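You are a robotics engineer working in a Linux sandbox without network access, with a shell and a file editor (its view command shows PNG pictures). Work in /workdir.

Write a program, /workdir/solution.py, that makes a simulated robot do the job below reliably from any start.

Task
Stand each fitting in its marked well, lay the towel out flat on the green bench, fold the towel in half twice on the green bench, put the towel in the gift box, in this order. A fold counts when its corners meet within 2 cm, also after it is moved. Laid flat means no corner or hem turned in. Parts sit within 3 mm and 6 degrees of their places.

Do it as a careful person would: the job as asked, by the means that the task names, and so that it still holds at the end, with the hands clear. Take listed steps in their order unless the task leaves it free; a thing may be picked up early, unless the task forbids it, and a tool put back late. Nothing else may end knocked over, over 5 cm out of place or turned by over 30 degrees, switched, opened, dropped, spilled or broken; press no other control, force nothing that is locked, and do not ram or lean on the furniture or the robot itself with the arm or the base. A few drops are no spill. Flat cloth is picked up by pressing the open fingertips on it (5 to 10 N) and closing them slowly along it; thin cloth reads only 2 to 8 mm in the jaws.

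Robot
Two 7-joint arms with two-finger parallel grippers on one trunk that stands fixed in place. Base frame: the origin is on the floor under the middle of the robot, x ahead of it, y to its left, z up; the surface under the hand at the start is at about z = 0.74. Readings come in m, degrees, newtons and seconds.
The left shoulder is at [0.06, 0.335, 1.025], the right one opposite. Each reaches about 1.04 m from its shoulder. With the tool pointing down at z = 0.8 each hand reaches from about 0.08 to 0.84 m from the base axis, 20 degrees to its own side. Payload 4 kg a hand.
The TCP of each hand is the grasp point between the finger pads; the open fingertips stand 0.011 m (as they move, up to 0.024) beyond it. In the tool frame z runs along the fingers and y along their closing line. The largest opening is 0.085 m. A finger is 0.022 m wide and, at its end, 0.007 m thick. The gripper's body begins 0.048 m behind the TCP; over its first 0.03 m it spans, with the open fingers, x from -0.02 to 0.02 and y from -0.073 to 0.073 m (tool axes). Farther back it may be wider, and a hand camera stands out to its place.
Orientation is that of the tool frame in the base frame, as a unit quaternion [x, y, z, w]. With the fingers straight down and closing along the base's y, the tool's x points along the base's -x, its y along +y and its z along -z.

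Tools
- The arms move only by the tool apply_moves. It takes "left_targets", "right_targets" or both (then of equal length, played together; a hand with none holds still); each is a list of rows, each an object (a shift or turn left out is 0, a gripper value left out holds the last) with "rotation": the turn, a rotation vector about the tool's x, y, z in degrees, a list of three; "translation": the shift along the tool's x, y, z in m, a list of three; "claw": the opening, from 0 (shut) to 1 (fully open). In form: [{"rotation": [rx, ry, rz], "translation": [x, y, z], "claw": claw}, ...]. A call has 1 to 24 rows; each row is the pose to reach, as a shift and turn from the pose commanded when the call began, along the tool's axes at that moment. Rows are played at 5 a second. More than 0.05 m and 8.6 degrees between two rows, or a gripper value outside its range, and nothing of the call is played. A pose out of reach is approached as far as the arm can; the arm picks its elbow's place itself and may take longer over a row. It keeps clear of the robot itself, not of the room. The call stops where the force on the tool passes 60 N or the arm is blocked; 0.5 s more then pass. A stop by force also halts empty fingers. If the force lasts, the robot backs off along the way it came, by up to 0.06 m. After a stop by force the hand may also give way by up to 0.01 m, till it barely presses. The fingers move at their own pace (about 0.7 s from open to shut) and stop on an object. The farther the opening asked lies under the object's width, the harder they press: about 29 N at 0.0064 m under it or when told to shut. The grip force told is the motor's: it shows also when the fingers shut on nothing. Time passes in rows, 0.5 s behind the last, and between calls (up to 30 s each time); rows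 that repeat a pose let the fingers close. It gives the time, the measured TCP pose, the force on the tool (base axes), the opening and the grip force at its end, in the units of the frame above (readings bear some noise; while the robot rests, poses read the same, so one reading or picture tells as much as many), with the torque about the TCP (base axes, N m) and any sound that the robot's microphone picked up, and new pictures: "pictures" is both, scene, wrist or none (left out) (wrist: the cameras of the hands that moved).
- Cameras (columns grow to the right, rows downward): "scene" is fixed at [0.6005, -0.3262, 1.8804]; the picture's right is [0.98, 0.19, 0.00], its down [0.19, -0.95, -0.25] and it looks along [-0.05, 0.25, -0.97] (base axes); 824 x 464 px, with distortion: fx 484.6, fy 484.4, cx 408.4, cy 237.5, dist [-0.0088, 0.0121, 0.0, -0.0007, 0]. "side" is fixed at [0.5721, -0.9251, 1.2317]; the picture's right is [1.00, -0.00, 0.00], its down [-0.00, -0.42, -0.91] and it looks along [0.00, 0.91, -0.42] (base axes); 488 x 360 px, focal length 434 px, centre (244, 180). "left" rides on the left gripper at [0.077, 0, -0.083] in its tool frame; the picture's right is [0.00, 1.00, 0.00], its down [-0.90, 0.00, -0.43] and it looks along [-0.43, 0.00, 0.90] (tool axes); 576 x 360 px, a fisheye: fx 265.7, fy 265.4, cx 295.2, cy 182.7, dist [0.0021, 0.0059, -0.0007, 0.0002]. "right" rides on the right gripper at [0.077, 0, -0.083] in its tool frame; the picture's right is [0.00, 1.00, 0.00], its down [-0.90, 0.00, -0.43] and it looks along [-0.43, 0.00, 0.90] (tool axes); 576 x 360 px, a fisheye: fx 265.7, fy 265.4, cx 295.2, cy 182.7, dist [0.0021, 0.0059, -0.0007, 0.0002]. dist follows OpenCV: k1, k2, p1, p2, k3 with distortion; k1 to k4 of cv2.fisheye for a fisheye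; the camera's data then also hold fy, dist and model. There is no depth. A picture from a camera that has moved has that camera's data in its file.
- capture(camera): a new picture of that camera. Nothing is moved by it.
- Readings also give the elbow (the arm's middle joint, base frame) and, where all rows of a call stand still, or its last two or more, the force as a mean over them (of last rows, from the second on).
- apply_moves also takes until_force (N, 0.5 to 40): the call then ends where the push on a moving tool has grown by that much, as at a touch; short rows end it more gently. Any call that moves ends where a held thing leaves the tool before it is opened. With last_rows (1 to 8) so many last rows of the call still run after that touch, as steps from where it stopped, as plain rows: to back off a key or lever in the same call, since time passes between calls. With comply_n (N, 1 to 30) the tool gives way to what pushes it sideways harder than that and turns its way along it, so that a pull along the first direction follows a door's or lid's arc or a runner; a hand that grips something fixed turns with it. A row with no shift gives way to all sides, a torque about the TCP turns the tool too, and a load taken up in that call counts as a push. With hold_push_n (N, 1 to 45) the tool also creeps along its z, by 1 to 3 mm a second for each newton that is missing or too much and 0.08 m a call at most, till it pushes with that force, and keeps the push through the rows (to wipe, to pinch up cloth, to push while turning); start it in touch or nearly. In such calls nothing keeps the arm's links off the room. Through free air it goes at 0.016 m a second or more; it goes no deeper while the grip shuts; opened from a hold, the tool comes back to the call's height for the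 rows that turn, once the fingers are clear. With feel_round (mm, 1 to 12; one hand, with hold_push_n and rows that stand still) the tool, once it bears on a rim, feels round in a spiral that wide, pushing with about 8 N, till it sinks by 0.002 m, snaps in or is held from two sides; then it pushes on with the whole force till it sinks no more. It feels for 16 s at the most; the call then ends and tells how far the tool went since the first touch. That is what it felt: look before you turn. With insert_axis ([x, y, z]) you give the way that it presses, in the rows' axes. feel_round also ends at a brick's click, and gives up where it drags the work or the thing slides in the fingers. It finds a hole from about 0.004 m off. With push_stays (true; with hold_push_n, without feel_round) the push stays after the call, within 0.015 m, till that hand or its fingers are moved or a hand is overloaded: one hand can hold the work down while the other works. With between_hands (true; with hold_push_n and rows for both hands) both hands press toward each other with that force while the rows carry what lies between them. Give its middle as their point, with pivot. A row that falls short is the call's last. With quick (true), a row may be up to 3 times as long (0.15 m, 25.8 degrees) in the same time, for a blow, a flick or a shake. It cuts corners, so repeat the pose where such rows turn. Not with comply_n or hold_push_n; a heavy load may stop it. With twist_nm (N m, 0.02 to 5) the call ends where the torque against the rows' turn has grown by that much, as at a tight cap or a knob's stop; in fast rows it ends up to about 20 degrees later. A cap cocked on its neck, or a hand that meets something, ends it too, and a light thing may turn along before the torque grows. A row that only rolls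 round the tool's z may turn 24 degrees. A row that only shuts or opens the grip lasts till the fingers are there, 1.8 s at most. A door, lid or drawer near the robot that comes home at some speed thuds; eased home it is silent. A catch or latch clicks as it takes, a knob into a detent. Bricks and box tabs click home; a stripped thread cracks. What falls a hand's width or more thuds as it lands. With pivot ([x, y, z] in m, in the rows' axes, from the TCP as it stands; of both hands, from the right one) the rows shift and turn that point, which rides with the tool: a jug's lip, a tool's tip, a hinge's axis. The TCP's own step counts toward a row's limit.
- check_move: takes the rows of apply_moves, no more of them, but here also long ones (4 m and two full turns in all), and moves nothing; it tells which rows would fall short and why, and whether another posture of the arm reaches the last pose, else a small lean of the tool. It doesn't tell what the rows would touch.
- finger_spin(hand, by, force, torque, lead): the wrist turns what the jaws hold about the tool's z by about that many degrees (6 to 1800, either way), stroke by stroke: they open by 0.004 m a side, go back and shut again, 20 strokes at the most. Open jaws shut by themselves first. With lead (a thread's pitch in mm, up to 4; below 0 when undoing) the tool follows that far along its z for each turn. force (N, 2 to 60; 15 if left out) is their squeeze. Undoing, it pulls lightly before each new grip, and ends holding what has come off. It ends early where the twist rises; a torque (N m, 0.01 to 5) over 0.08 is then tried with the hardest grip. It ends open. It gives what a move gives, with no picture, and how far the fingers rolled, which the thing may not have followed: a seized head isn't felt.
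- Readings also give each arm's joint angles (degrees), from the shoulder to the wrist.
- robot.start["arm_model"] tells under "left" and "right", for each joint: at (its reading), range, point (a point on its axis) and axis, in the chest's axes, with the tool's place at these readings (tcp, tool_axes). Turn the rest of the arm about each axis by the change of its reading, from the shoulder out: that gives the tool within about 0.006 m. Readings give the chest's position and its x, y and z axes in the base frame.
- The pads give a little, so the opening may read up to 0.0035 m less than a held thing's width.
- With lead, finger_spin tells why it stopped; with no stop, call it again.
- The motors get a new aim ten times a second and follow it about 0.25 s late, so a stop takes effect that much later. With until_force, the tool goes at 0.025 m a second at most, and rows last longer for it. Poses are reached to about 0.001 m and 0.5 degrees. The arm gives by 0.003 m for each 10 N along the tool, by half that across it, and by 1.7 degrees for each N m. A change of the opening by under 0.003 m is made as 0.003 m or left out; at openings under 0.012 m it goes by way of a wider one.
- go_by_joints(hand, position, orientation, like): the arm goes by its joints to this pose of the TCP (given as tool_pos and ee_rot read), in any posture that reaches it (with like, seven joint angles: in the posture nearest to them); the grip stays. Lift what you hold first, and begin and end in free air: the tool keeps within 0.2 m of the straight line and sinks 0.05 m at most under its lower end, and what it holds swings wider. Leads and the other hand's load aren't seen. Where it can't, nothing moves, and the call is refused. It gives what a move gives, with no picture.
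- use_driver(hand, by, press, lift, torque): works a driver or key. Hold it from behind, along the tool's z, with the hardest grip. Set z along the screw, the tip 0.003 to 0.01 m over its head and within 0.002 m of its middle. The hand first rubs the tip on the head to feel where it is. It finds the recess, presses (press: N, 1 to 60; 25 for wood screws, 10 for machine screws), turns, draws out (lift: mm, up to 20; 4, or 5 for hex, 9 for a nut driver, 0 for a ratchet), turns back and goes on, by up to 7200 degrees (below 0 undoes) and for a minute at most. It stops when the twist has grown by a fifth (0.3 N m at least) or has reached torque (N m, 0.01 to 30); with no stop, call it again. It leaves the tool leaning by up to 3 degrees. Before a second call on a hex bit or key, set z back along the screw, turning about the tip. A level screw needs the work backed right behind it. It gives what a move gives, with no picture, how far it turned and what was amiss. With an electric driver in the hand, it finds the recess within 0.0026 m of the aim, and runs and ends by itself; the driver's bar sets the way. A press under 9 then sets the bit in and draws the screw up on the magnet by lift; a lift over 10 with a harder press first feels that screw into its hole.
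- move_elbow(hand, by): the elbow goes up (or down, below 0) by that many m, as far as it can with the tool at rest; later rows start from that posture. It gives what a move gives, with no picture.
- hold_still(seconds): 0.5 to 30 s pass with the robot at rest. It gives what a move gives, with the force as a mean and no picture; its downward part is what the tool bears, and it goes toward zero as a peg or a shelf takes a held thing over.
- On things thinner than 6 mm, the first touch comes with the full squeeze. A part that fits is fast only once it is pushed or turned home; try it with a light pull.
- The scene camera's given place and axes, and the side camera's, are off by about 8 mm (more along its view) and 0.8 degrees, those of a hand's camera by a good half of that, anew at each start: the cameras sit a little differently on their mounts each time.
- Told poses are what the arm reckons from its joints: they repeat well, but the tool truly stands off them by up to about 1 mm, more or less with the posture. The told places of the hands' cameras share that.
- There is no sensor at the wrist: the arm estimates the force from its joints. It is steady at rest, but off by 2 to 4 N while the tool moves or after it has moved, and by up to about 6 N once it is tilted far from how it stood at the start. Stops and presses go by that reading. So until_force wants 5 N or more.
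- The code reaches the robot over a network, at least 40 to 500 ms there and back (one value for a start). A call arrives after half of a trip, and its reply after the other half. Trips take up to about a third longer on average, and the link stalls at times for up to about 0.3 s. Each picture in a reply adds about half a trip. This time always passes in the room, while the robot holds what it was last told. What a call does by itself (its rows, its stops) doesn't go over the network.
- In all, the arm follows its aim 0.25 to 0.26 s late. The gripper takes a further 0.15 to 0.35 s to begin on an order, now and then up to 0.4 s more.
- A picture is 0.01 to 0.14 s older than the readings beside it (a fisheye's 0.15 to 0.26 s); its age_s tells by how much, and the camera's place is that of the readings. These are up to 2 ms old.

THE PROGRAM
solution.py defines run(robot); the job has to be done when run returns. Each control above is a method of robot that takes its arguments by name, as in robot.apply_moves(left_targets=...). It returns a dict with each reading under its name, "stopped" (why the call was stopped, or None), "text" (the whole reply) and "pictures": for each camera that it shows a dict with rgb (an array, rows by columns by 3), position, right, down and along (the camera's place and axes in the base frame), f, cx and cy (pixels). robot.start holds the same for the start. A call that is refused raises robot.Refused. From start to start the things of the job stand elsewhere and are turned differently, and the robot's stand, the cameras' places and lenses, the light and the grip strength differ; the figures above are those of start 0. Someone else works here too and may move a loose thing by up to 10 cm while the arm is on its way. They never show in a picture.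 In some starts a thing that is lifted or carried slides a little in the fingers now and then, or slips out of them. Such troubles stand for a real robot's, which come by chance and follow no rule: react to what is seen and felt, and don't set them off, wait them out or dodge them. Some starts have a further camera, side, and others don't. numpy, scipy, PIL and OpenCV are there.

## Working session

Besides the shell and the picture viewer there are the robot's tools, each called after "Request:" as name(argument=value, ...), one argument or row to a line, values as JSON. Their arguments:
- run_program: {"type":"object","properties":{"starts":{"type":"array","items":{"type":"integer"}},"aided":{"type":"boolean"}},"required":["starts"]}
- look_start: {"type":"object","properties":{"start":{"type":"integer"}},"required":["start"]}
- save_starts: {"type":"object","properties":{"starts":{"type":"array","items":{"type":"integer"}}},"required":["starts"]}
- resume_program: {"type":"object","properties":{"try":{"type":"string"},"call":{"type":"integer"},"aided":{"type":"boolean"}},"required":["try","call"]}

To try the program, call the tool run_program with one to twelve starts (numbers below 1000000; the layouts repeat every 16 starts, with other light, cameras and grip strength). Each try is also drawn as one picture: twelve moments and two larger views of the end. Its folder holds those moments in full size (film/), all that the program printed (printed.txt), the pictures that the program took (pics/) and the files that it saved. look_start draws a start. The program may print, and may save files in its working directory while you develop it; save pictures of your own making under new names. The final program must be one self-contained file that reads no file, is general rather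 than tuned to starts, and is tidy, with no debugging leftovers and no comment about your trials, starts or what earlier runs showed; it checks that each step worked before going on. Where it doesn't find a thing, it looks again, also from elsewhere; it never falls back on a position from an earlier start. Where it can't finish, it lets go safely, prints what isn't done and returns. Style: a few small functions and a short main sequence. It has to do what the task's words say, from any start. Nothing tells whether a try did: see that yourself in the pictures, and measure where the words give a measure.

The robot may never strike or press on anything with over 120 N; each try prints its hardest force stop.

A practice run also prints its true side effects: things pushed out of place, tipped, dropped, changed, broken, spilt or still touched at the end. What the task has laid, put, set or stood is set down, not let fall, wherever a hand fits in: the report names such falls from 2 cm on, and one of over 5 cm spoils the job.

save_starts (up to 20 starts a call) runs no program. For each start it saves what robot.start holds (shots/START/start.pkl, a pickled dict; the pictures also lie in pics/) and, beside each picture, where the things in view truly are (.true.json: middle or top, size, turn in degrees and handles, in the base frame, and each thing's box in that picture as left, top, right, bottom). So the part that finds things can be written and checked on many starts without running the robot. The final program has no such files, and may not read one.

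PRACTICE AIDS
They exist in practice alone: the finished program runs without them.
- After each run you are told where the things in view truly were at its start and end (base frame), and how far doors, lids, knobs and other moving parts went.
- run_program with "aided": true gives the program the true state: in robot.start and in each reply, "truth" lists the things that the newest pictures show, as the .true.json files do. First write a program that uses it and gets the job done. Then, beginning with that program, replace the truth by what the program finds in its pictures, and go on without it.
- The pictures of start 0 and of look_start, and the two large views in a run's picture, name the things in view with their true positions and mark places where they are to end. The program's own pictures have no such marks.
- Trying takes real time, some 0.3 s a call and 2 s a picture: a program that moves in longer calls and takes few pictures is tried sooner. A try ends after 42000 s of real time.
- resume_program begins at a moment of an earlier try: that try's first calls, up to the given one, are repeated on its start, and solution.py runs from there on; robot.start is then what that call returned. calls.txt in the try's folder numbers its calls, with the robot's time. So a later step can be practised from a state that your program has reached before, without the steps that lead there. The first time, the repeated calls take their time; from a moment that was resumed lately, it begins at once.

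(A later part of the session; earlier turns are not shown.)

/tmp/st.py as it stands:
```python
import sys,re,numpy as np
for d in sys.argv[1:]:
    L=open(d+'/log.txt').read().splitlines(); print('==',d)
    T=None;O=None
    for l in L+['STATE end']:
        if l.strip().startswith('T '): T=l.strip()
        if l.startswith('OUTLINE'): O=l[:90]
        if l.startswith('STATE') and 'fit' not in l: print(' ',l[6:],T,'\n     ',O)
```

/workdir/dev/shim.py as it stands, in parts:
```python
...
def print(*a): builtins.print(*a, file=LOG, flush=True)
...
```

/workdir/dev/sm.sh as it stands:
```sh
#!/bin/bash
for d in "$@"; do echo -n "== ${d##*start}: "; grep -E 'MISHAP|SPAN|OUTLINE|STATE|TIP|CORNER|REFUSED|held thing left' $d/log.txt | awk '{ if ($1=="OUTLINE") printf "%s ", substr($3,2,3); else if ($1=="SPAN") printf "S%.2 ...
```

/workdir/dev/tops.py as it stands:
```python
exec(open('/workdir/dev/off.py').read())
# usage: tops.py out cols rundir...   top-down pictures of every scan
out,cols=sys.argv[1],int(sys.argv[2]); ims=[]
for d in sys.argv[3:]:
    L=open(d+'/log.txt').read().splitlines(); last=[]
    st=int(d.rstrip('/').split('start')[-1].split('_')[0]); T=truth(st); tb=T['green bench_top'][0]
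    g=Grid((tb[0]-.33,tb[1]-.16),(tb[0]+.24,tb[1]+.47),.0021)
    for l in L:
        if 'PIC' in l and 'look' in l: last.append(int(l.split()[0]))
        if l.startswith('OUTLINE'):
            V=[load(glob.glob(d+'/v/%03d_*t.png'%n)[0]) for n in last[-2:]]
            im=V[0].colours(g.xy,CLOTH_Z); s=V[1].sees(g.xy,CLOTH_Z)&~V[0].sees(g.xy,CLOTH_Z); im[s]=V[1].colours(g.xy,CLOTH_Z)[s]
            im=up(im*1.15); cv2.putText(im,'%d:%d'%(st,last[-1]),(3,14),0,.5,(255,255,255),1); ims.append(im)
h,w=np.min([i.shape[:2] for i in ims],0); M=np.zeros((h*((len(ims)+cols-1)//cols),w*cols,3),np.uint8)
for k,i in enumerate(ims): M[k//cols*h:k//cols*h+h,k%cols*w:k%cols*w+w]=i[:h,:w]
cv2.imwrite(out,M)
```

```bash
cd /workdir; bash dev/sm.sh runs/011_*; python3 /tmp/st.py runs/011_start{2,13,10,12,0}
```

```text
== 0: T T [the strainer wasn't picked up] [the hook wasn't picked up] <fit 161> .19 T S0.23 S0.20 S0.38 S0.39 .66 C C .95 C C .99 <flat 353> .51 <fold1 378> .27 <fold2 397> .27 
== 10: T T [the strainer wasn't picked up] <fit 116> .22 T S0.17 S0.28 S0.35 S0.40 .51 C C .91 T S0.39 S0.35 S0.38 S0.37 .52 T {slip 367 pinch<pinch_tip} C .88 T S0.38 S0.40 .61 C C .97 C C .99 <flat 519> .50 <fold1 545> .26 <fold2 564> .26 
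== 11: <fit 90> .22 T S0.45 .42 T [a move would leave an arm no room] .49 T S0.44 .42 T S0.43 .32 T S0.43 .37 T {slip 255 pinch<pinch_tip} S0.44 .39 T S0.40 S0.39 S0.37 S0.37 .64 C C .97 C C [the pinch took no cloth] .96 T C .91 T C .93 
== 12: T T {slip 105 draw_into_reach<set_upright} [the hook wasn't picked up] <fit 128> .18 T S0.22 [a move would leave an arm no room] .31 T S0.41 .47 C C .98 <flat 250> .51 <fold1 275> .26 <fold2 295> .27 
== 13: T T [the hook didn't get into its well] <fit 166> .18 T S0.25 [a move would leave an arm no room] .19 T S0.31 [a move would leave an arm no room] .27 T S0.30 S0.36 S0.38 S0.39 .48 C T {slip 373 pinch<pinch_tip} .79 C T .84 C C .97 <flat 447> .50 <fold1 472> .25 <fold2 491> .27 
== 2: T T <fit 127> .18 T S0.21 [a move would leave an arm no room] .29 T S0.41 .58 C C .96 <flat 251> .50 <fold1 276> .25 <fold2 296> .26 
== 3: T T [the plug didn't get into its well] <fit 147> .18 T S0.19 S0.24 S0.42 .54 T S0.32 S0.32 S0.36 S0.34 .52 T S0.42 .52 T S0.39 S0.36 S0.37 S0.37 .56 
== 4: T T <fit 138> .19 T [the hanging corner wasn't caught] .18 T S0.18 [a move would leave an arm no room] .22 T S0.43 .58 C C .94 T C .93 C C .98 T C .94 C C .99 T S0.36 [a move would leave an arm no room] .21 T S0.24 [a move would leave an arm no room] .28 
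== 5: {slip 46 pick_fitting<stand_fitting} [the strainer wasn't picked up] <fit 99> .22 T S0.44 .62 T S0.40 S0.39 S0.38 S0.37 .57 T S0.37 S0.33 S0.42 .59 C C .53 T S0.43 .58 T S0.44 .42 T {slip 443 pinch<pinch_tip} S0.39 [a move would leave an arm no room] .23 T S0.31 S0.39 S0.41 .59 
== 6: T T {slip 57 stand_fitting<stand_fittings} [the plug didn't get into its well] [the strainer didn't get into its well] <fit 176> .20 T S0.28 [a move would leave an arm no room] .20 T S0.26 [a move would leave an arm no room] .21 T S0.24 [a move would leave an arm no room] .20 T S0.28 [the towel left a hand] .32 T S0.43 .41 T {slip 398 pinch<pinch_tip} C [a move would leave an arm no room] .40 T {slip 419 pinch<pinch_tip} [a move would leave an arm no room] .40 T {slip 436 pinch<pinch_tip} [a move would leave an arm no room] .40 T S0.43 .41 
== 7: T T [the strainer didn't get into its well] <fit 172> .19 T S0.45 .43 T [a move would leave an arm no room] .41 T S0.44 .40 C T .82 C T {slip 302 pinch<pinch_tip} .87 C T .83 C T .79 C T .83 T S0.34 S0.39 S0.38 S0.39 .49 
== 9: T T <fit 118> .18 T S0.22 S0.38 S0.38 S0.39 .56 C C .60 C C .60 T C .62 C C .97 T S0.37 S0.36 S0.39 .60 C T .87 T S0.44 .60 
== runs/011_start2
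  flat 251 T [[.571 .373 .743] [.295 .361 .745] [.325 .004 .743] [.587 -.02 .743]] 0.98 0.758 
      OUTLINE area 0.964 c [0.4493 0.1735] ang 3 size [0.2671 0.3878] [([0.316, -0.006], 90, 1),
  fold1 276 T [[.539 .368 .748] [.533 .369 .743] [.531 -.016 .745] [.544 -.02 .749]] 0.53 0.759 
      OUTLINE area 0.508 c [0.4726 0.1735] ang 1 size [0.136 0.396] [([0.407, -0.032], 83, 1), (
  fold2 296 T [[.538 -.023 .759] [.536 -.003 .768] [.529 -.017 .744] [.542 -.021 .749]] 0.28 0.783 
      OUTLINE area 0.258 c [0.4744 0.073 ] ang -0 size [0.1373 0.201 ] [([0.403, -0.026], 87, 1)
  end T [[.259 -.219 .759] [.277 -.22 .769] [.27 -.214 .747] [.254 -.218 .749]] 0.26 0.781 
      OUTLINE area 0.262 c [ 0.3581 -0.155 ] ang 88 size [0.1398 0.2004] []
== runs/011_start13
  flat 447 T [[.374 .027 .744] [.638 .034 .746] [.638 .423 .743] [.363 .422 .744]] 0.99 0.75 
      OUTLINE area 0.974 c [0.497  0.2315] ang 0 size [0.27  0.384] [([0.374, 0.031], 91, 1), ([
  fold1 472 T [[.526 .034 .743] [.534 .038 .751] [.54 .427 .747] [.531 .424 .743]] 0.5 0.775 
      OUTLINE area 0.500 c [0.4732 0.2341] ang -1 size [0.1369 0.3916] [([0.413, 0.037], 105, 1)
  fold2 491 T [[.528 .037 .743] [.535 .041 .751] [.532 .044 .758] [.527 .06 .763]] 0.26 0.785 
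      OUTLINE area 0.253 c [0.4724 0.1396] ang -3 size [0.1395 0.1938] [([0.399, 0.044], 89, 1),
  end T [[.359 -.169 .747] [.359 -.173 .755] [.362 -.175 .761] [.38 -.17 .768]] 0.25 0.782 
      OUTLINE area 0.273 c [ 0.46   -0.1056] ang 89 size [0.1416 0.2058] []
== runs/011_start10
  flat 519 T [[.578 .47 .743] [.302 .463 .748] [.308 .075 .743] [.582 .076 .743]] 1.0 0.748 
      OUTLINE area 0.994 c [0.4466 0.2732] ang 1 size [0.272  0.3921] [([0.311, 0.075], 86, 1), 
  fold1 545 T [[.538 .469 .745] [.532 .473 .743] [.535 .089 .743] [.538 .086 .748]] 0.5 0.757 
      OUTLINE area 0.503 c [0.4698 0.2809] ang -0 size [0.1371 0.3934] [([0.402, 0.081], 86, 1),
  fold2 564 T [[.534 .088 .761] [.53 .102 .766] [.531 .088 .743] [.534 .086 .748]] 0.26 0.782 
      OUTLINE area 0.261 c [0.4697 0.1846] ang -1 size [0.1396 0.1989] [([0.397, 0.09], 92, 1), 
  end T [[.347 -.118 .76] [.364 -.122 .77] [.362 -.118 .747] [.344 -.116 .747]] 0.26 0.782 
      OUTLINE area 0.269 c [ 0.4503 -0.0529] ang 89 size [0.1397 0.2044] []
== runs/011_start12
  flat 250 T [[.31 -.019 .743] [.575 -.023 .758] [.586 .37 .743] [.31 .368 .744]] 1.0 0.758 
      OUTLINE area 0.989 c [0.4512 0.1727] ang 0 size [0.2714 0.3915] [([0.311, -0.018], 92, 1),
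  fold1 275 T [[.533 -.015 .745] [.539 -.007 .763] [.521 .38 .747] [.524 .375 .743]] 0.51 0.763 
      OUTLINE area 0.517 c [0.4674 0.1795] ang 3 size [0.1379 0.3988] [([0.407, -0.031], 83, 1),
  fold2 295 T [[.53 -.012 .744] [.54 -.007 .755] [.54 -.007 .764] [.541 .01 .768]] 0.26 0.782 
      OUTLINE area 0.267 c [0.472  0.0843] ang 2 size [0.1414 0.1998] [([0.404, -0.021], 83, 1),
  end T [[.329 -.204 .747] [.31 -.219 .747] [.309 -.221 .753] [.332 -.23 .781]] 0.26 0.791 
      OUTLINE area 0.275 c [ 0.4064 -0.1533] ang -88 size [0.1464 0.2006] []
== runs/011_start0
  flat 353 T [[.368 .42 .744] [.635 .422 .743] [.64 .027 .743] [.376 .023 .743]] 0.98 0.749 
      OUTLINE area 0.990 c [0.5003 0.2226] ang 1 size [0.2748 0.3862] [([0.376, 0.025], 92, 1), 
  fold1 378 T [[.529 .42 .743] [.539 .413 .746] [.523 .025 .751] [.534 .036 .744]] 0.51 0.773 
      OUTLINE area 0.511 c [0.4683 0.2218] ang -1 size [0.1373 0.4006] [([0.401, 0.022], 95, 1),
  fold2 397 T [[.522 .037 .763] [.531 .021 .757] [.522 .024 .749] [.534 .035 .743]] 0.26 0.775 
      OUTLINE area 0.275 c [0.4661 0.1209] ang -1 size [0.1425 0.2061] [([0.392, 0.021], 86, 1),
  end T [[.362 -.169 .767] [.345 -.171 .757] [.346 -.162 .748] [.364 -.177 .747]] 0.26 0.78 
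      OUTLINE area 0.277 c [ 0.4506 -0.1051] ang 88 size [0.1424 0.2058] []
```

```bash
cd /workdir; for d in runs/011_*; do grep -v '^      T\|snap' $d/log.txt | grep -B2 'no room' | cut -c1-150 | grep -v '^--\|MISHAP' | sed "s/^/${d##*start}: /" | tail -n +1; done
```

```text
10: 30 71s(6) grip_head<pick_fitting R 0.7157 -0.0748 0.7877 h22 t25 r0 w21.6 F-2,1,0  
10: 31 73s(3) pick_fitting<tip_one R 0.7164 -0.0750 0.8338 h22 t25 r0 w21.6 F-2,2,1  
10: TIPFAIL a move would leave an arm no room
11: 134 267s(34) pinch<pinch_tip L 0.5708 0.4402 0.7670 h103 t30 r-0 w4.9 F-2,3,8  
11: 135 268s(11) pinch<pinch_tip L 0.5711 0.4378 0.7702 h103 t30 r0 w4.9 F2,1,-3  
12: SPAN 0.22249675254368106
12: 173 324s(18) raise_elbows<carry R 0.6823 -0.1583 1.0248 h60 t75 r1 w2.7 F1,-3,1  
13: 30 71s(5) grip_head<pick_fitting R 0.6729 0.0021 0.7878 h29 t25 r-0 w21.9 F2,-0,-0  
13: 31 72s(4) pick_fitting<tip_one R 0.6728 0.0024 0.8330 h28 t25 r0 w21.9 F3,-2,-1  
13: TIPFAIL a move would leave an arm no room
13: 200 391s(27) hand_over<spread_heap L 0.6558 0.0921 1.2734 h-56 t65 r0 w85.2 F-4,0,1  
13: 201 392s(19) raise_elbows<hand_over L 0.6556 0.0919 1.2734 h-56 t65 r0 w85.2 F-4,1,-0  
13: 241 474s(12) raise_elbows<carry L 0.6422 -0.0061 1.3213 h-30 t60 r-0 w6.0 F-3,0,-1  
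13: 242 476s(14) raise_elbows<carry R 0.5853 0.0230 1.0158 h80 t75 r-0 w2.7 F4,-3,-0  
2: SPAN 0.20941827677920405
2: 164 322s(8) raise_elbows<carry L 0.5990 -0.0539 1.2409 h-36 t60 r-0 w7.2 F1,-2,0  
4: SPAN 0.17721381631693028
4: 227 414s(7) raise_elbows<carry R 0.6797 -0.0453 1.0608 h71 t75 r-0 w2.7 F-1,-1,2  
4: 450 873s(15) hand_over<spread_heap L 0.6563 0.0416 1.2739 h-59 t65 r-0 w85.2 F0,1,-2  
4: 451 874s(12) raise_elbows<hand_over L 0.6562 0.0416 1.2739 h-59 t65 r0 w85.2 F0,0,-3  
4: SPAN 0.23619370703659343
4: 495 953s(9) raise_elbows<carry L 0.6423 -0.0568 1.3207 h-34 t60 r0 w9.9 F0,-1,-2  
5: 464 901s(16) hand_over<spread_heap L 0.6109 0.0417 1.2732 h-61 t65 r0 w85.1 F2,-2,1  
5: 465 902s(7) raise_elbows<hand_over L 0.6110 0.0417 1.2731 h-61 t65 r0 w85.1 F2,-2,1  
6: 210 404s(37) hand_over<spread_heap L 0.6559 0.0403 1.2741 h-60 t65 r0 w85.1 F-2,-3,-3  
6: 211 406s(18) raise_elbows<hand_over L 0.6560 0.0398 1.2735 h-60 t65 r0 w85.1 F-1,-3,-2  
6: 256 485s(15) hand_over<spread_heap L 0.6564 0.0405 1.2735 h-59 t65 r-0 w85.1 F-1,-1,-2  
6: 257 486s(8) raise_elbows<hand_over L 0.6564 0.0404 1.2735 h-59 t65 r-0 w85.1 F-2,-2,-2  
6: 301 566s(17) hand_over<spread_heap L 0.6547 0.0342 1.2729 h-60 t65 r0 w85.1 F-2,-3,-3  
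6: 302 568s(16) raise_elbows<hand_over L 0.6561 0.0378 1.2729 h-60 t65 r-0 w85.1 F-2,-4,-2  
6: EDGE False 0.30302112344998644 0.30302112344998644
6: 406 808s(18) raise_elbows<carry L 0.6015 0.4010 0.7698 h84 t30 r-0 w4.4 F-1,1,-2  
6: 421 837s(11) pinch<pinch_tip L 0.6021 0.4027 0.7708 h90 t30 r-0 w4.4 F-0,1,-1  
6: 422 838s(18) raise_elbows<carry L 0.6020 0.4026 0.7707 h90 t30 r-0 w4.4 F-0,1,-1  
6: 438 866s(8) pinch<pinch_tip L 0.6038 0.4070 0.7686 h85 t30 r0 w4.4 F-1,-1,-4  
6: 439 867s(13) raise_elbows<carry L 0.6041 0.4070 0.7688 h85 t30 r0 w4.4 F-1,-1,-4  
7: 217 411s(10) pinch<pinch_tip L 0.6009 0.4803 0.7698 h88 t30 r1 w4.8 F-1,3,1  
7: 218 412s(14) raise_elbows<carry L 0.6009 0.4803 0.7700 h88 t30 r1 w4.8 F-1,3,1  
```

```bash
cd /workdir; python3 dev/tops.py /tmp/a.png 8 runs/011_start{11,3,4,9}; python3 dev/tops.py /tmp/b.png 8 runs/011_start{5,6,7,13}; python3 -c "
import cv2; print(cv2.imread('/tmp/a.png').shape, cv2.imread('/tmp/b.png').shape)"
```

```text
(1360, 2400, 3) (1360, 2400, 3)
```

View /tmp/a.png

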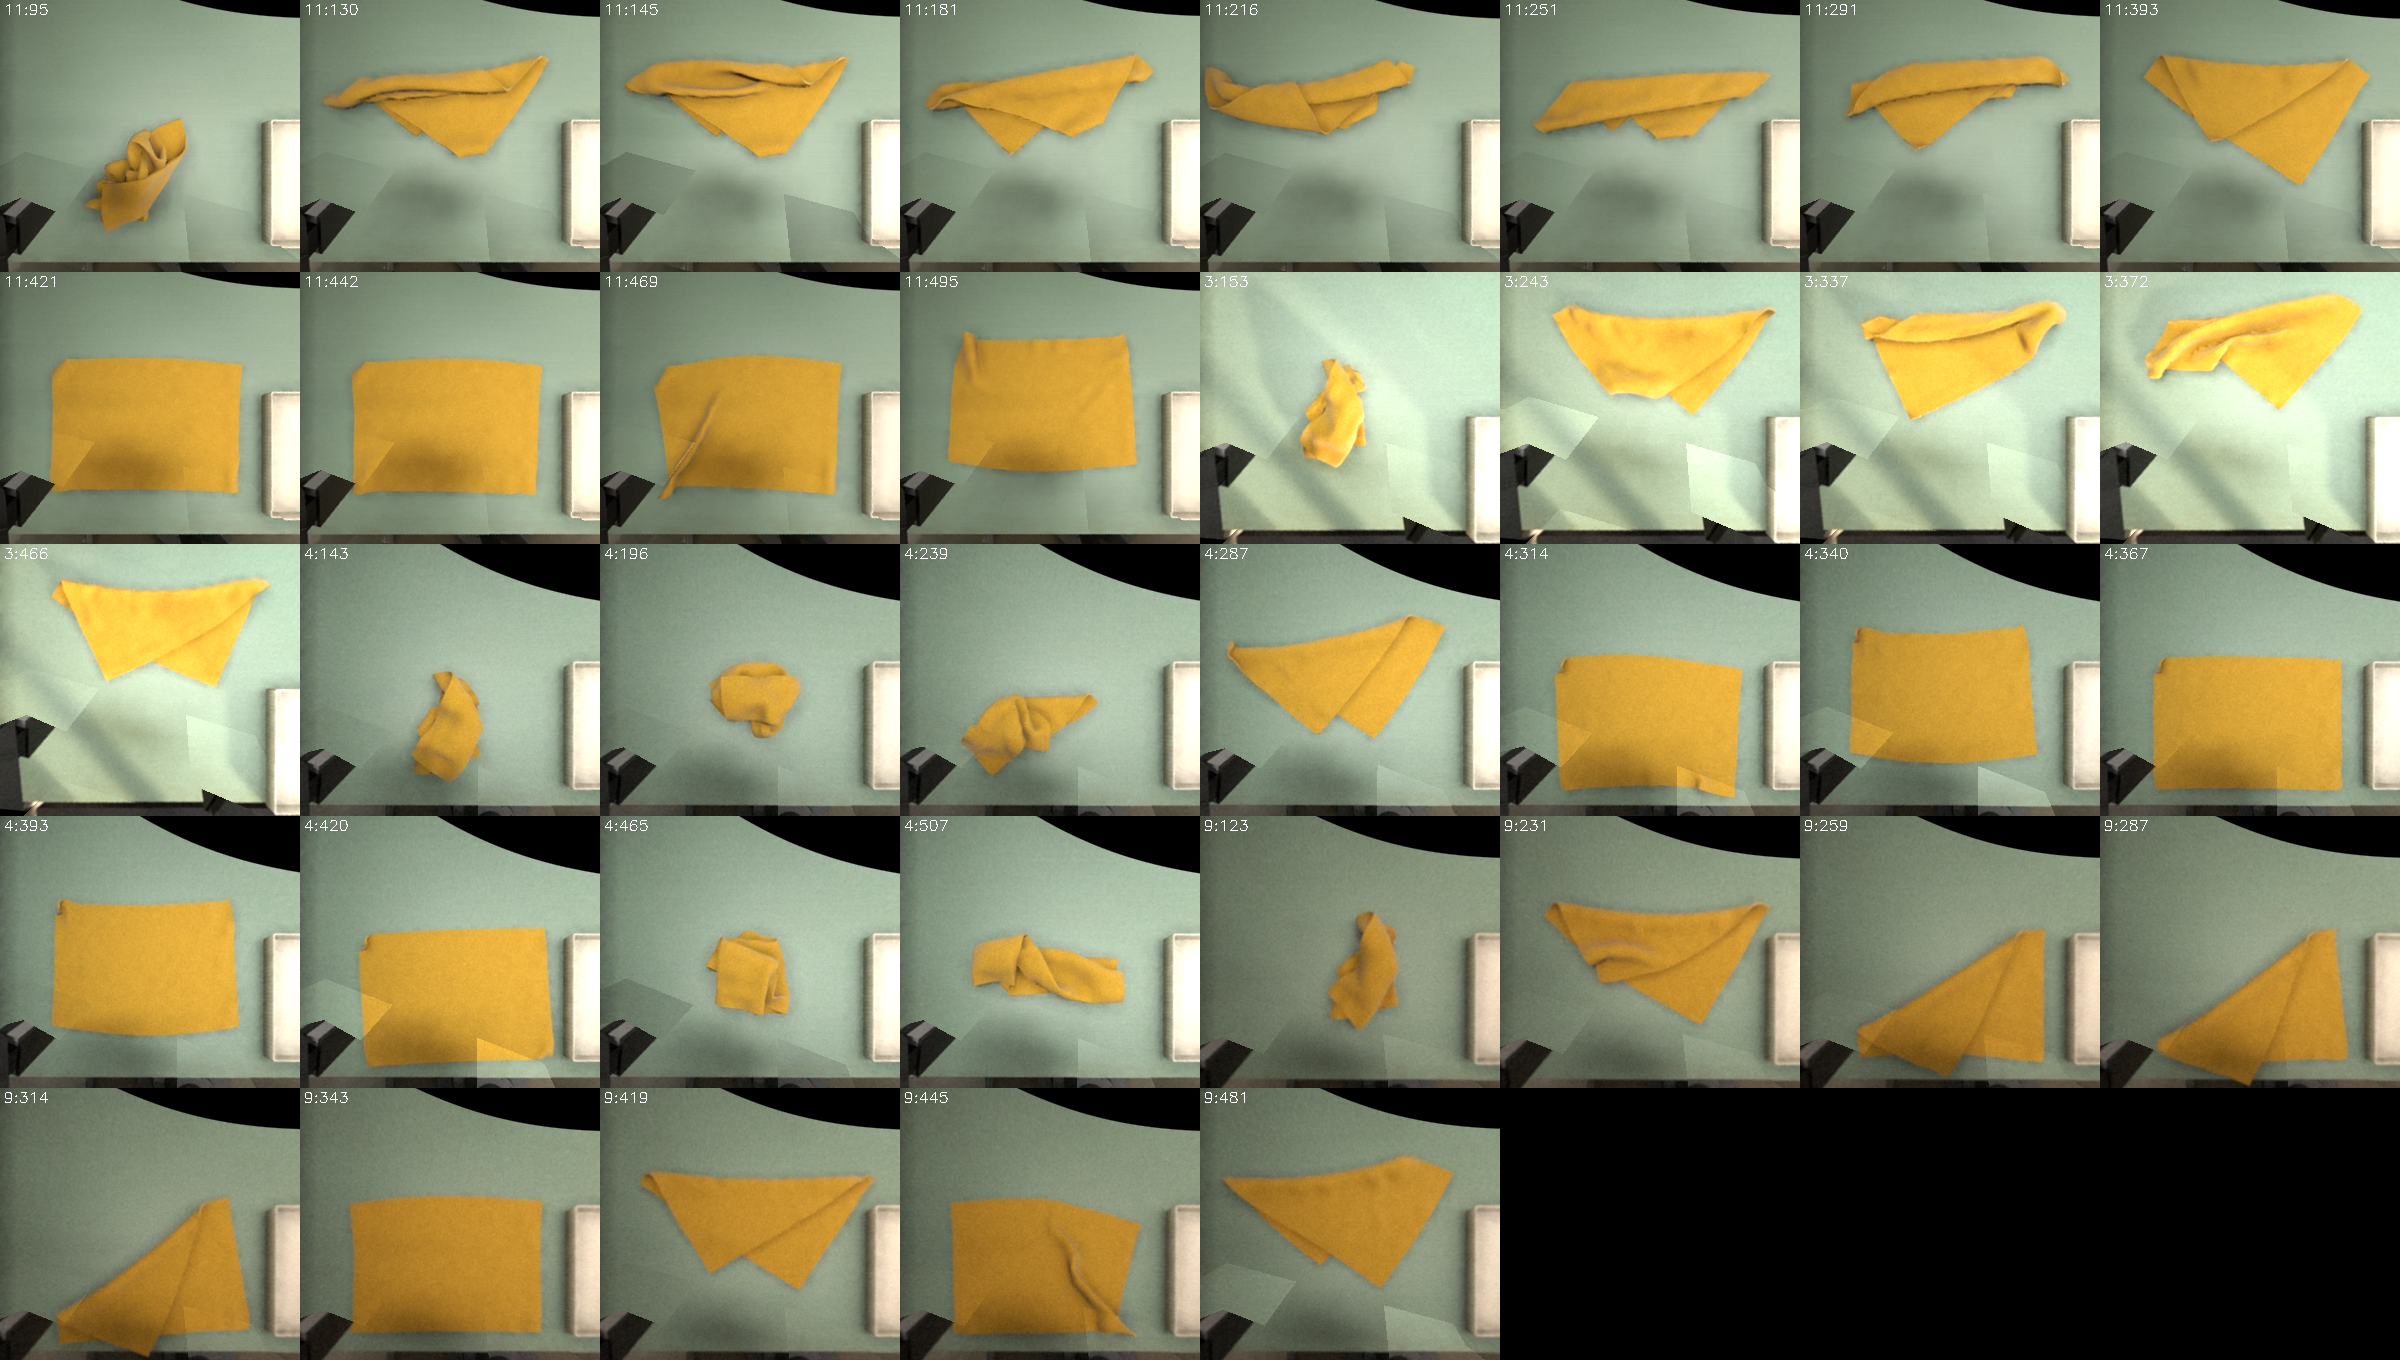

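View /tmp/b.png

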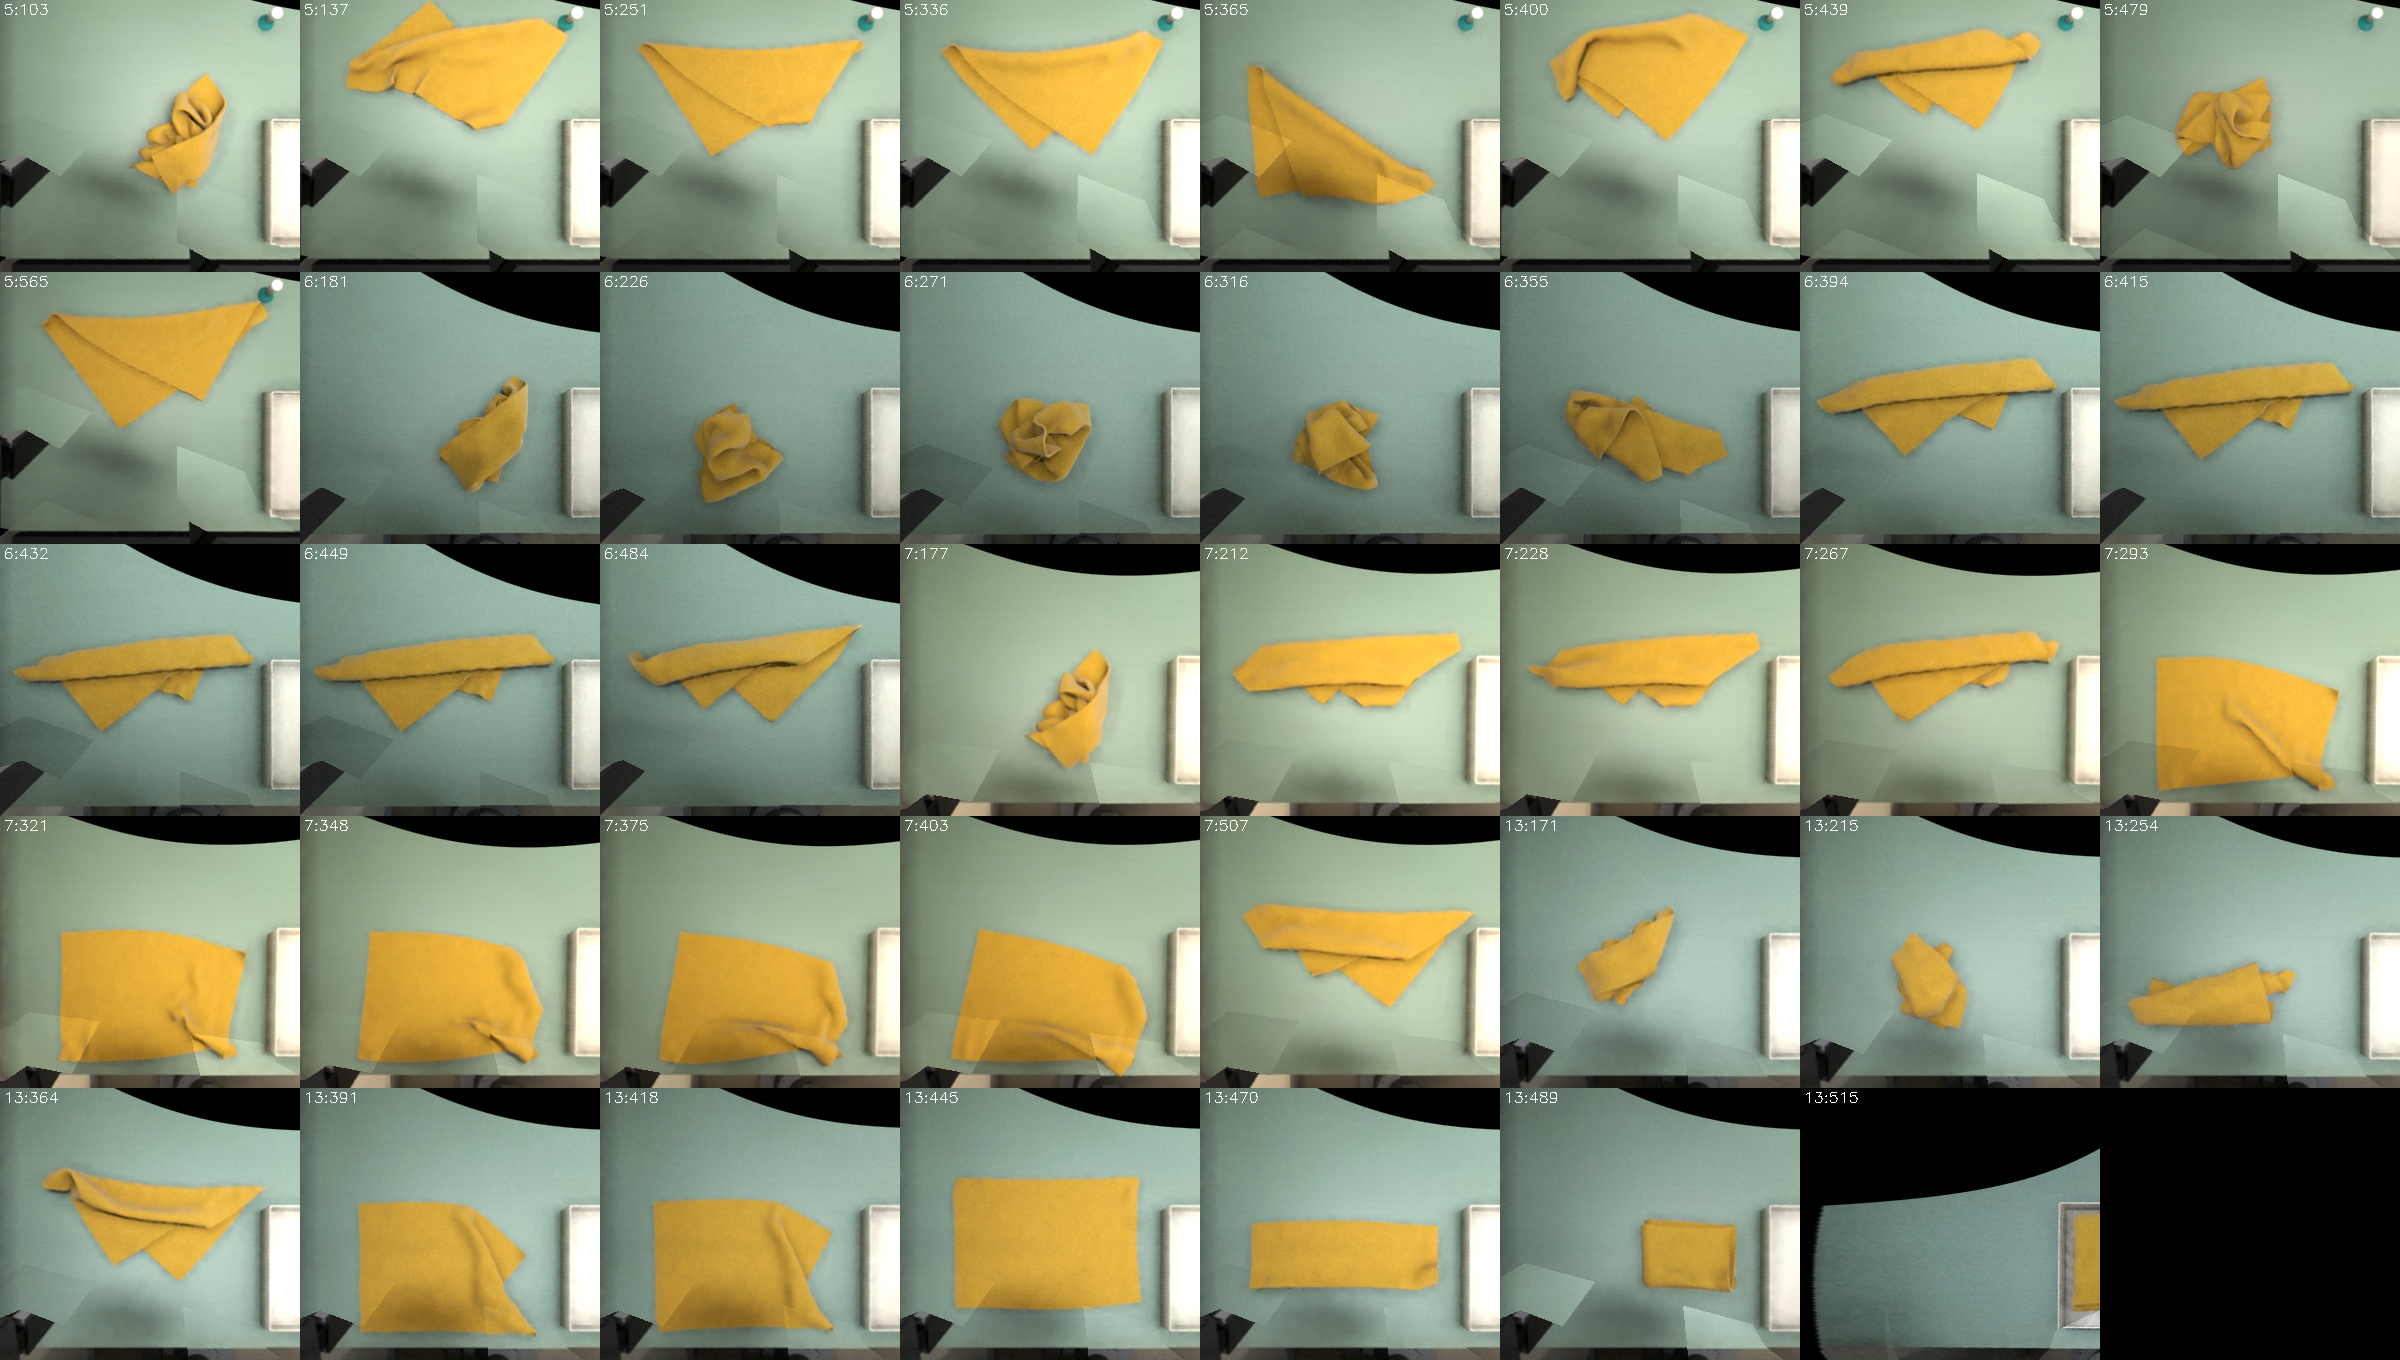

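```bash
cd /workdir; for s in 9 3 11; do echo == $s; grep -E 'OUTLINE|EDGE|SPAN|^CORNER|^TIP ' runs/011_start$s/log.txt | sed 's/np.float64//g' | cut -c1-230 | grep -v '^CORNER\|^TIP'; done
```

```text
== 9
OUTLINE area 0.188 c [0.4938 0.1854] ang 68 size [0.1077 0.2035] [([0.384, 0.205], 106, 0), ([0.432, 0.129], 97, 1), ([0.58, 0.134], 126, 0), ([0.62, 0.196], 45, 0), ([0.461, 0.267], 153, 0), ([0.406, 0.261], 101, 0)]
SPAN 0.22084706710304158
SPAN 0.3817079618992404
SPAN 0.3827909311403275
SPAN 0.3896049579174442
OUTLINE area 0.567 c [0.5262 0.1983] ang -0 size [0.1913 0.3354] [([0.391, 0.12], 91, 1), ([0.632, -0.014], 45, 0), ([0.613, 0.44], 73, 0), ([0.478, 0.323], 111, 0)]
EDGE? [0.3914 0.1199] [0.6134 0.4396] 73 False seam 111
EDGE False 0.3015125141554254 0.318
OUTLINE area 0.606 c [0.4151 0.2007] ang 8 size [0.2086 0.3443] [([0.283, 0.23], 99, 1), ([0.312, 0.033], 87, 1), ([0.585, 0.031], 79, 1), ([0.376, 0.417], 103, 1), ([0.324, 0.408], 94, 1)]
EDGE? [0.3123 0.0333] [0.3764 0.4168] 103 True seam 79
EDGE? [0.3123 0.0333] [0.3241 0.4081] 94 True seam 79
EDGE? [0.3241 0.4081] [0.3123 0.0333] 87 True seam 38
EDGE False 0.3082409253999714 0.318
OUTLINE area 0.603 c [0.3923 0.1701] ang 35 size [0.2042 0.3247] [([0.318, 0.025], 88, 1), ([0.586, 0.052], 82, 1), ([0.344, 0.414], 58, 0)]
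EDGE? [0.318  0.0253] [0.3443 0.4142] 58 False seam 68
EDGE False 0.3152369295564593 0.3152369295564593
OUTLINE area 0.625 c [0.4013 0.2072] ang 15 size [0.2086 0.3499] [([0.322, 0.019], 86, 1), ([0.593, 0.065], 83, 1), ([0.349, 0.414], 114, 0), ([0.294, 0.408], 91, 1)]
EDGE? [0.3223 0.0189] [0.3493 0.4143] 114 False seam 109
EDGE? [0.3223 0.0189] [0.2938 0.4083] 91 True seam 109
EDGE? [0.2938 0.4083] [0.3223 0.0189] 86 True seam 42
EDGE False 0.31008658356327573 0.318
OUTLINE area 0.976 c [0.4546 0.2311] ang 0 size [0.2732 0.3833] [([0.317, 0.039], 92, 1), ([0.585, 0.036], 90, 1), ([0.579, 0.429], 92, 1)]
EDGE? [0.5853 0.0364] [0.5788 0.4292] 92 True seam 62
EDGE? [0.5788 0.4292] [0.5853 0.0364] 90 True seam 63
SPAN 0.36847032222844905
SPAN 0.363620139539916
SPAN 0.38880335339352723
OUTLINE area 0.601 c [0.5404 0.2066] ang -1 size [0.1862 0.356 ] [([0.631, -0.026], 53, 0), ([0.625, 0.448], 49, 0), ([0.439, 0.305], 91, 1), ([0.405, 0.123], 91, 1)]
EDGE? [0.4385 0.3054] [ 0.631  -0.0258] 53 False seam 166
EDGE? [0.405  0.1232] [0.6247 0.4479] 49 False seam 43
EDGE False 0.3107935106622805 0.3107935106622805
OUTLINE area 0.876 c [0.4508 0.244 ] ang 0 size [0.2703 0.3567] [([0.317, 0.067], 65, 0), ([0.539, 0.041], 90, 1), ([0.581, 0.428], 90, 1), ([0.318, 0.411], 92, 0)]
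EDGE? [0.5385 0.0405] [0.5814 0.4284] 90 True seam 60
EDGE? [0.5814 0.4284] [0.5385 0.0405] 90 True seam 62
SPAN 0.4418721452590285
OUTLINE area 0.606 c [0.5785 0.2442] ang -21 size [0.221  0.3489] [([0.644, 0.014], 83, 1), ([0.629, 0.479], 42, 0), ([0.459, 0.287], 132, 0), ([0.409, 0.162], 90, 1)]
== 3
OUTLINE area 0.184 c [0.4201 0.2512] ang 71 size [0.1057 0.1964] [([0.311, 0.249], 96, 1), ([0.358, 0.197], 107, 0), ([0.49, 0.198], 112, 0), ([0.538, 0.27], 39, 0), ([0.432, 0.313], 155, 0), ([0.336, 0.315], 127, 0)]
SPAN 0.19152107247182004
SPAN 0.24388330754622942
SPAN 0.4203986974538801
OUTLINE area 0.549 c [0.5461 0.201 ] ang -1 size [0.1665 0.364 ] [([0.629, 0.423], 81, 0), ([0.47, 0.306], 133, 0), ([0.424, 0.134], 93, 1)]
EDGE? [0.4237 0.1337] [0.6289 0.4226] 81 False seam 33
SPAN 0.3218864528521688
SPAN 0.31988377184306094
SPAN 0.35762435012268046
SPAN 0.3427654356485576
OUTLINE area 0.523 c [0.5676 0.1959] ang 25 size [0.1912 0.3311] [([0.613, 0.408], 58, 0), ([0.412, 0.304], 92, 1)]
SPAN 0.41811984788127216
OUTLINE area 0.526 c [0.5542 0.2077] ang 9 size [0.1783 0.3707] [([0.434, 0.16], 91, 1), ([0.644, -0.013], 88, 1), ([0.618, 0.389], 118, 0), ([0.542, 0.439], 131, 0), ([0.501, 0.426], 68, 0)]
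SPAN 0.3908693201627904
SPAN 0.35859530634804115
SPAN 0.3686536928083722
SPAN 0.3668445227832394
OUTLINE area 0.568 c [0.5414 0.2009] ang -0 size [0.178  0.3492] [([0.423, 0.085], 91, 1), ([0.644, 0.407], 96, 0), ([0.612, 0.426], 82, 0), ([0.437, 0.314], 92, 1)]
== 11
OUTLINE area 0.222 c [0.4144 0.2447] ang 60 size [0.1078 0.2291] [([0.316, 0.233], 119, 0), ([0.528, 0.159], 79, 1), ([0.43, 0.309], 140, 0), ([0.39, 0.332], -161, 0), ([0.35, 0.353], 108, 0), ([0.29, 0.316], 76, 1)]
SPAN 0.445552392055317
OUTLINE area 0.425 c [0.5457 0.2348] ang 7 size [0.1538 0.35  ] [([0.651, 0.022], 51, 0), ([0.56, 0.483], 36, 0)]
OUTLINE area 0.496 c [0.5585 0.2438] ang 1 size [0.1697 0.3563] [([0.65, 0.023], 53, 0), ([0.592, 0.482], 38, 0)]
SPAN 0.441930595862893
OUTLINE area 0.420 c [0.5581 0.2374] ang 9 size [0.131  0.3619] [([0.452, 0.304], 96, 1), ([0.491, 0.176], 135, 0), ([0.627, 0.011], 59, 0), ([0.657, 0.041], 116, 0), ([0.557, 0.48], 45, 0)]
EDGE? [0.4515 0.3043] [0.6265 0.0109] 59 False seam 20
EDGE? [0.4515 0.3043] [0.6572 0.041 ] 116 False seam 20
SPAN 0.4254066851763648
OUTLINE area 0.327 c [0.5601 0.3145] ang 3 size [0.1019 0.3605] [([0.542, 0.172], 129, 0), ([0.635, 0.094], 47, 0), ([0.614, 0.52], 55, 0)]
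SPAN 0.42867633748767575
OUTLINE area 0.378 c [0.5593 0.2185] ang 5 size [0.1093 0.3944] [([0.616, -0.021], 44, 0), ([0.509, 0.458], 39, 0), ([0.506, 0.301], 126, 0), ([0.485, 0.203], 139, 0)]
SPAN 0.4439589636401946
OUTLINE area 0.395 c [0.5928 0.22  ] ang 20 size [0.137  0.3546] [([0.572, 0.101], 139, 0), ([0.61, -0.021], 42, 0), ([0.599, 0.426], 105, 1), ([0.537, 0.437], 61, 0), ([0.466, 0.29], 108, 0)]
SPAN 0.4037618149064143
SPAN 0.38906271979354556
SPAN 0.36938553119653533
SPAN 0.3737222159565796
OUTLINE area 0.646 c [0.57   0.2114] ang -27 size [0.2154 0.3617] [([0.617, -0.026], 92, 1), ([0.657, 0.408], 125, 0), ([0.613, 0.445], 89, 1), ([0.483, 0.304], 130, 0), ([0.389, 0.12], 91, 1)]
EDGE? [0.6134 0.4455] [0.3885 0.1195] 91 True seam 139
EDGE? [0.3885 0.1195] [0.6567 0.4085] 125 False seam 213
EDGE? [0.3885 0.1195] [0.6134 0.4455] 89 True seam 213
EDGE False 0.3153209746334803 0.318
OUTLINE area 0.975 c [0.456  0.2318] ang -1 size [0.271  0.3872] [([0.314, 0.043], 88, 1), ([0.58, 0.032], 91, 1), ([0.335, 0.428], 102, 0)]
EDGE? [0.3138 0.0431] [0.3352 0.4277] 102 False seam 171
OUTLINE area 0.968 c [0.4532 0.2308] ang -0 size [0.272  0.3821] [([0.311, 0.046], 90, 1), ([0.578, 0.033], 90, 1), ([0.314, 0.406], 121, 0)]
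EDGE? [0.3115 0.0464] [0.3137 0.4055] 121 False seam 198
EDGE False 0.30244371952613464 0.30244371952613464
OUTLINE area 0.912 c [0.4572 0.2236] ang 2 size [0.2699 0.362 ] [([0.311, 0.048], 86, 1), ([0.583, 0.033], 90, 1), ([0.575, 0.396], 128, 0), ([0.303, 0.405], 17, 0)]
EDGE? [0.3112 0.0475] [0.3025 0.4055] 17 False seam 184
EDGE? [0.5829 0.0328] [0.575  0.3958] 128 False seam 85
EDGE True 0.30364481095260554 0.30364481095260554
OUTLINE area 0.931 c [0.4991 0.2395] ang -1 size [0.2697 0.3758] [([0.375, 0.043], 90, 1), ([0.64, 0.067], 96, 1), ([0.648, 0.4], 60, 0), ([0.38, 0.435], 93, 1)]
```

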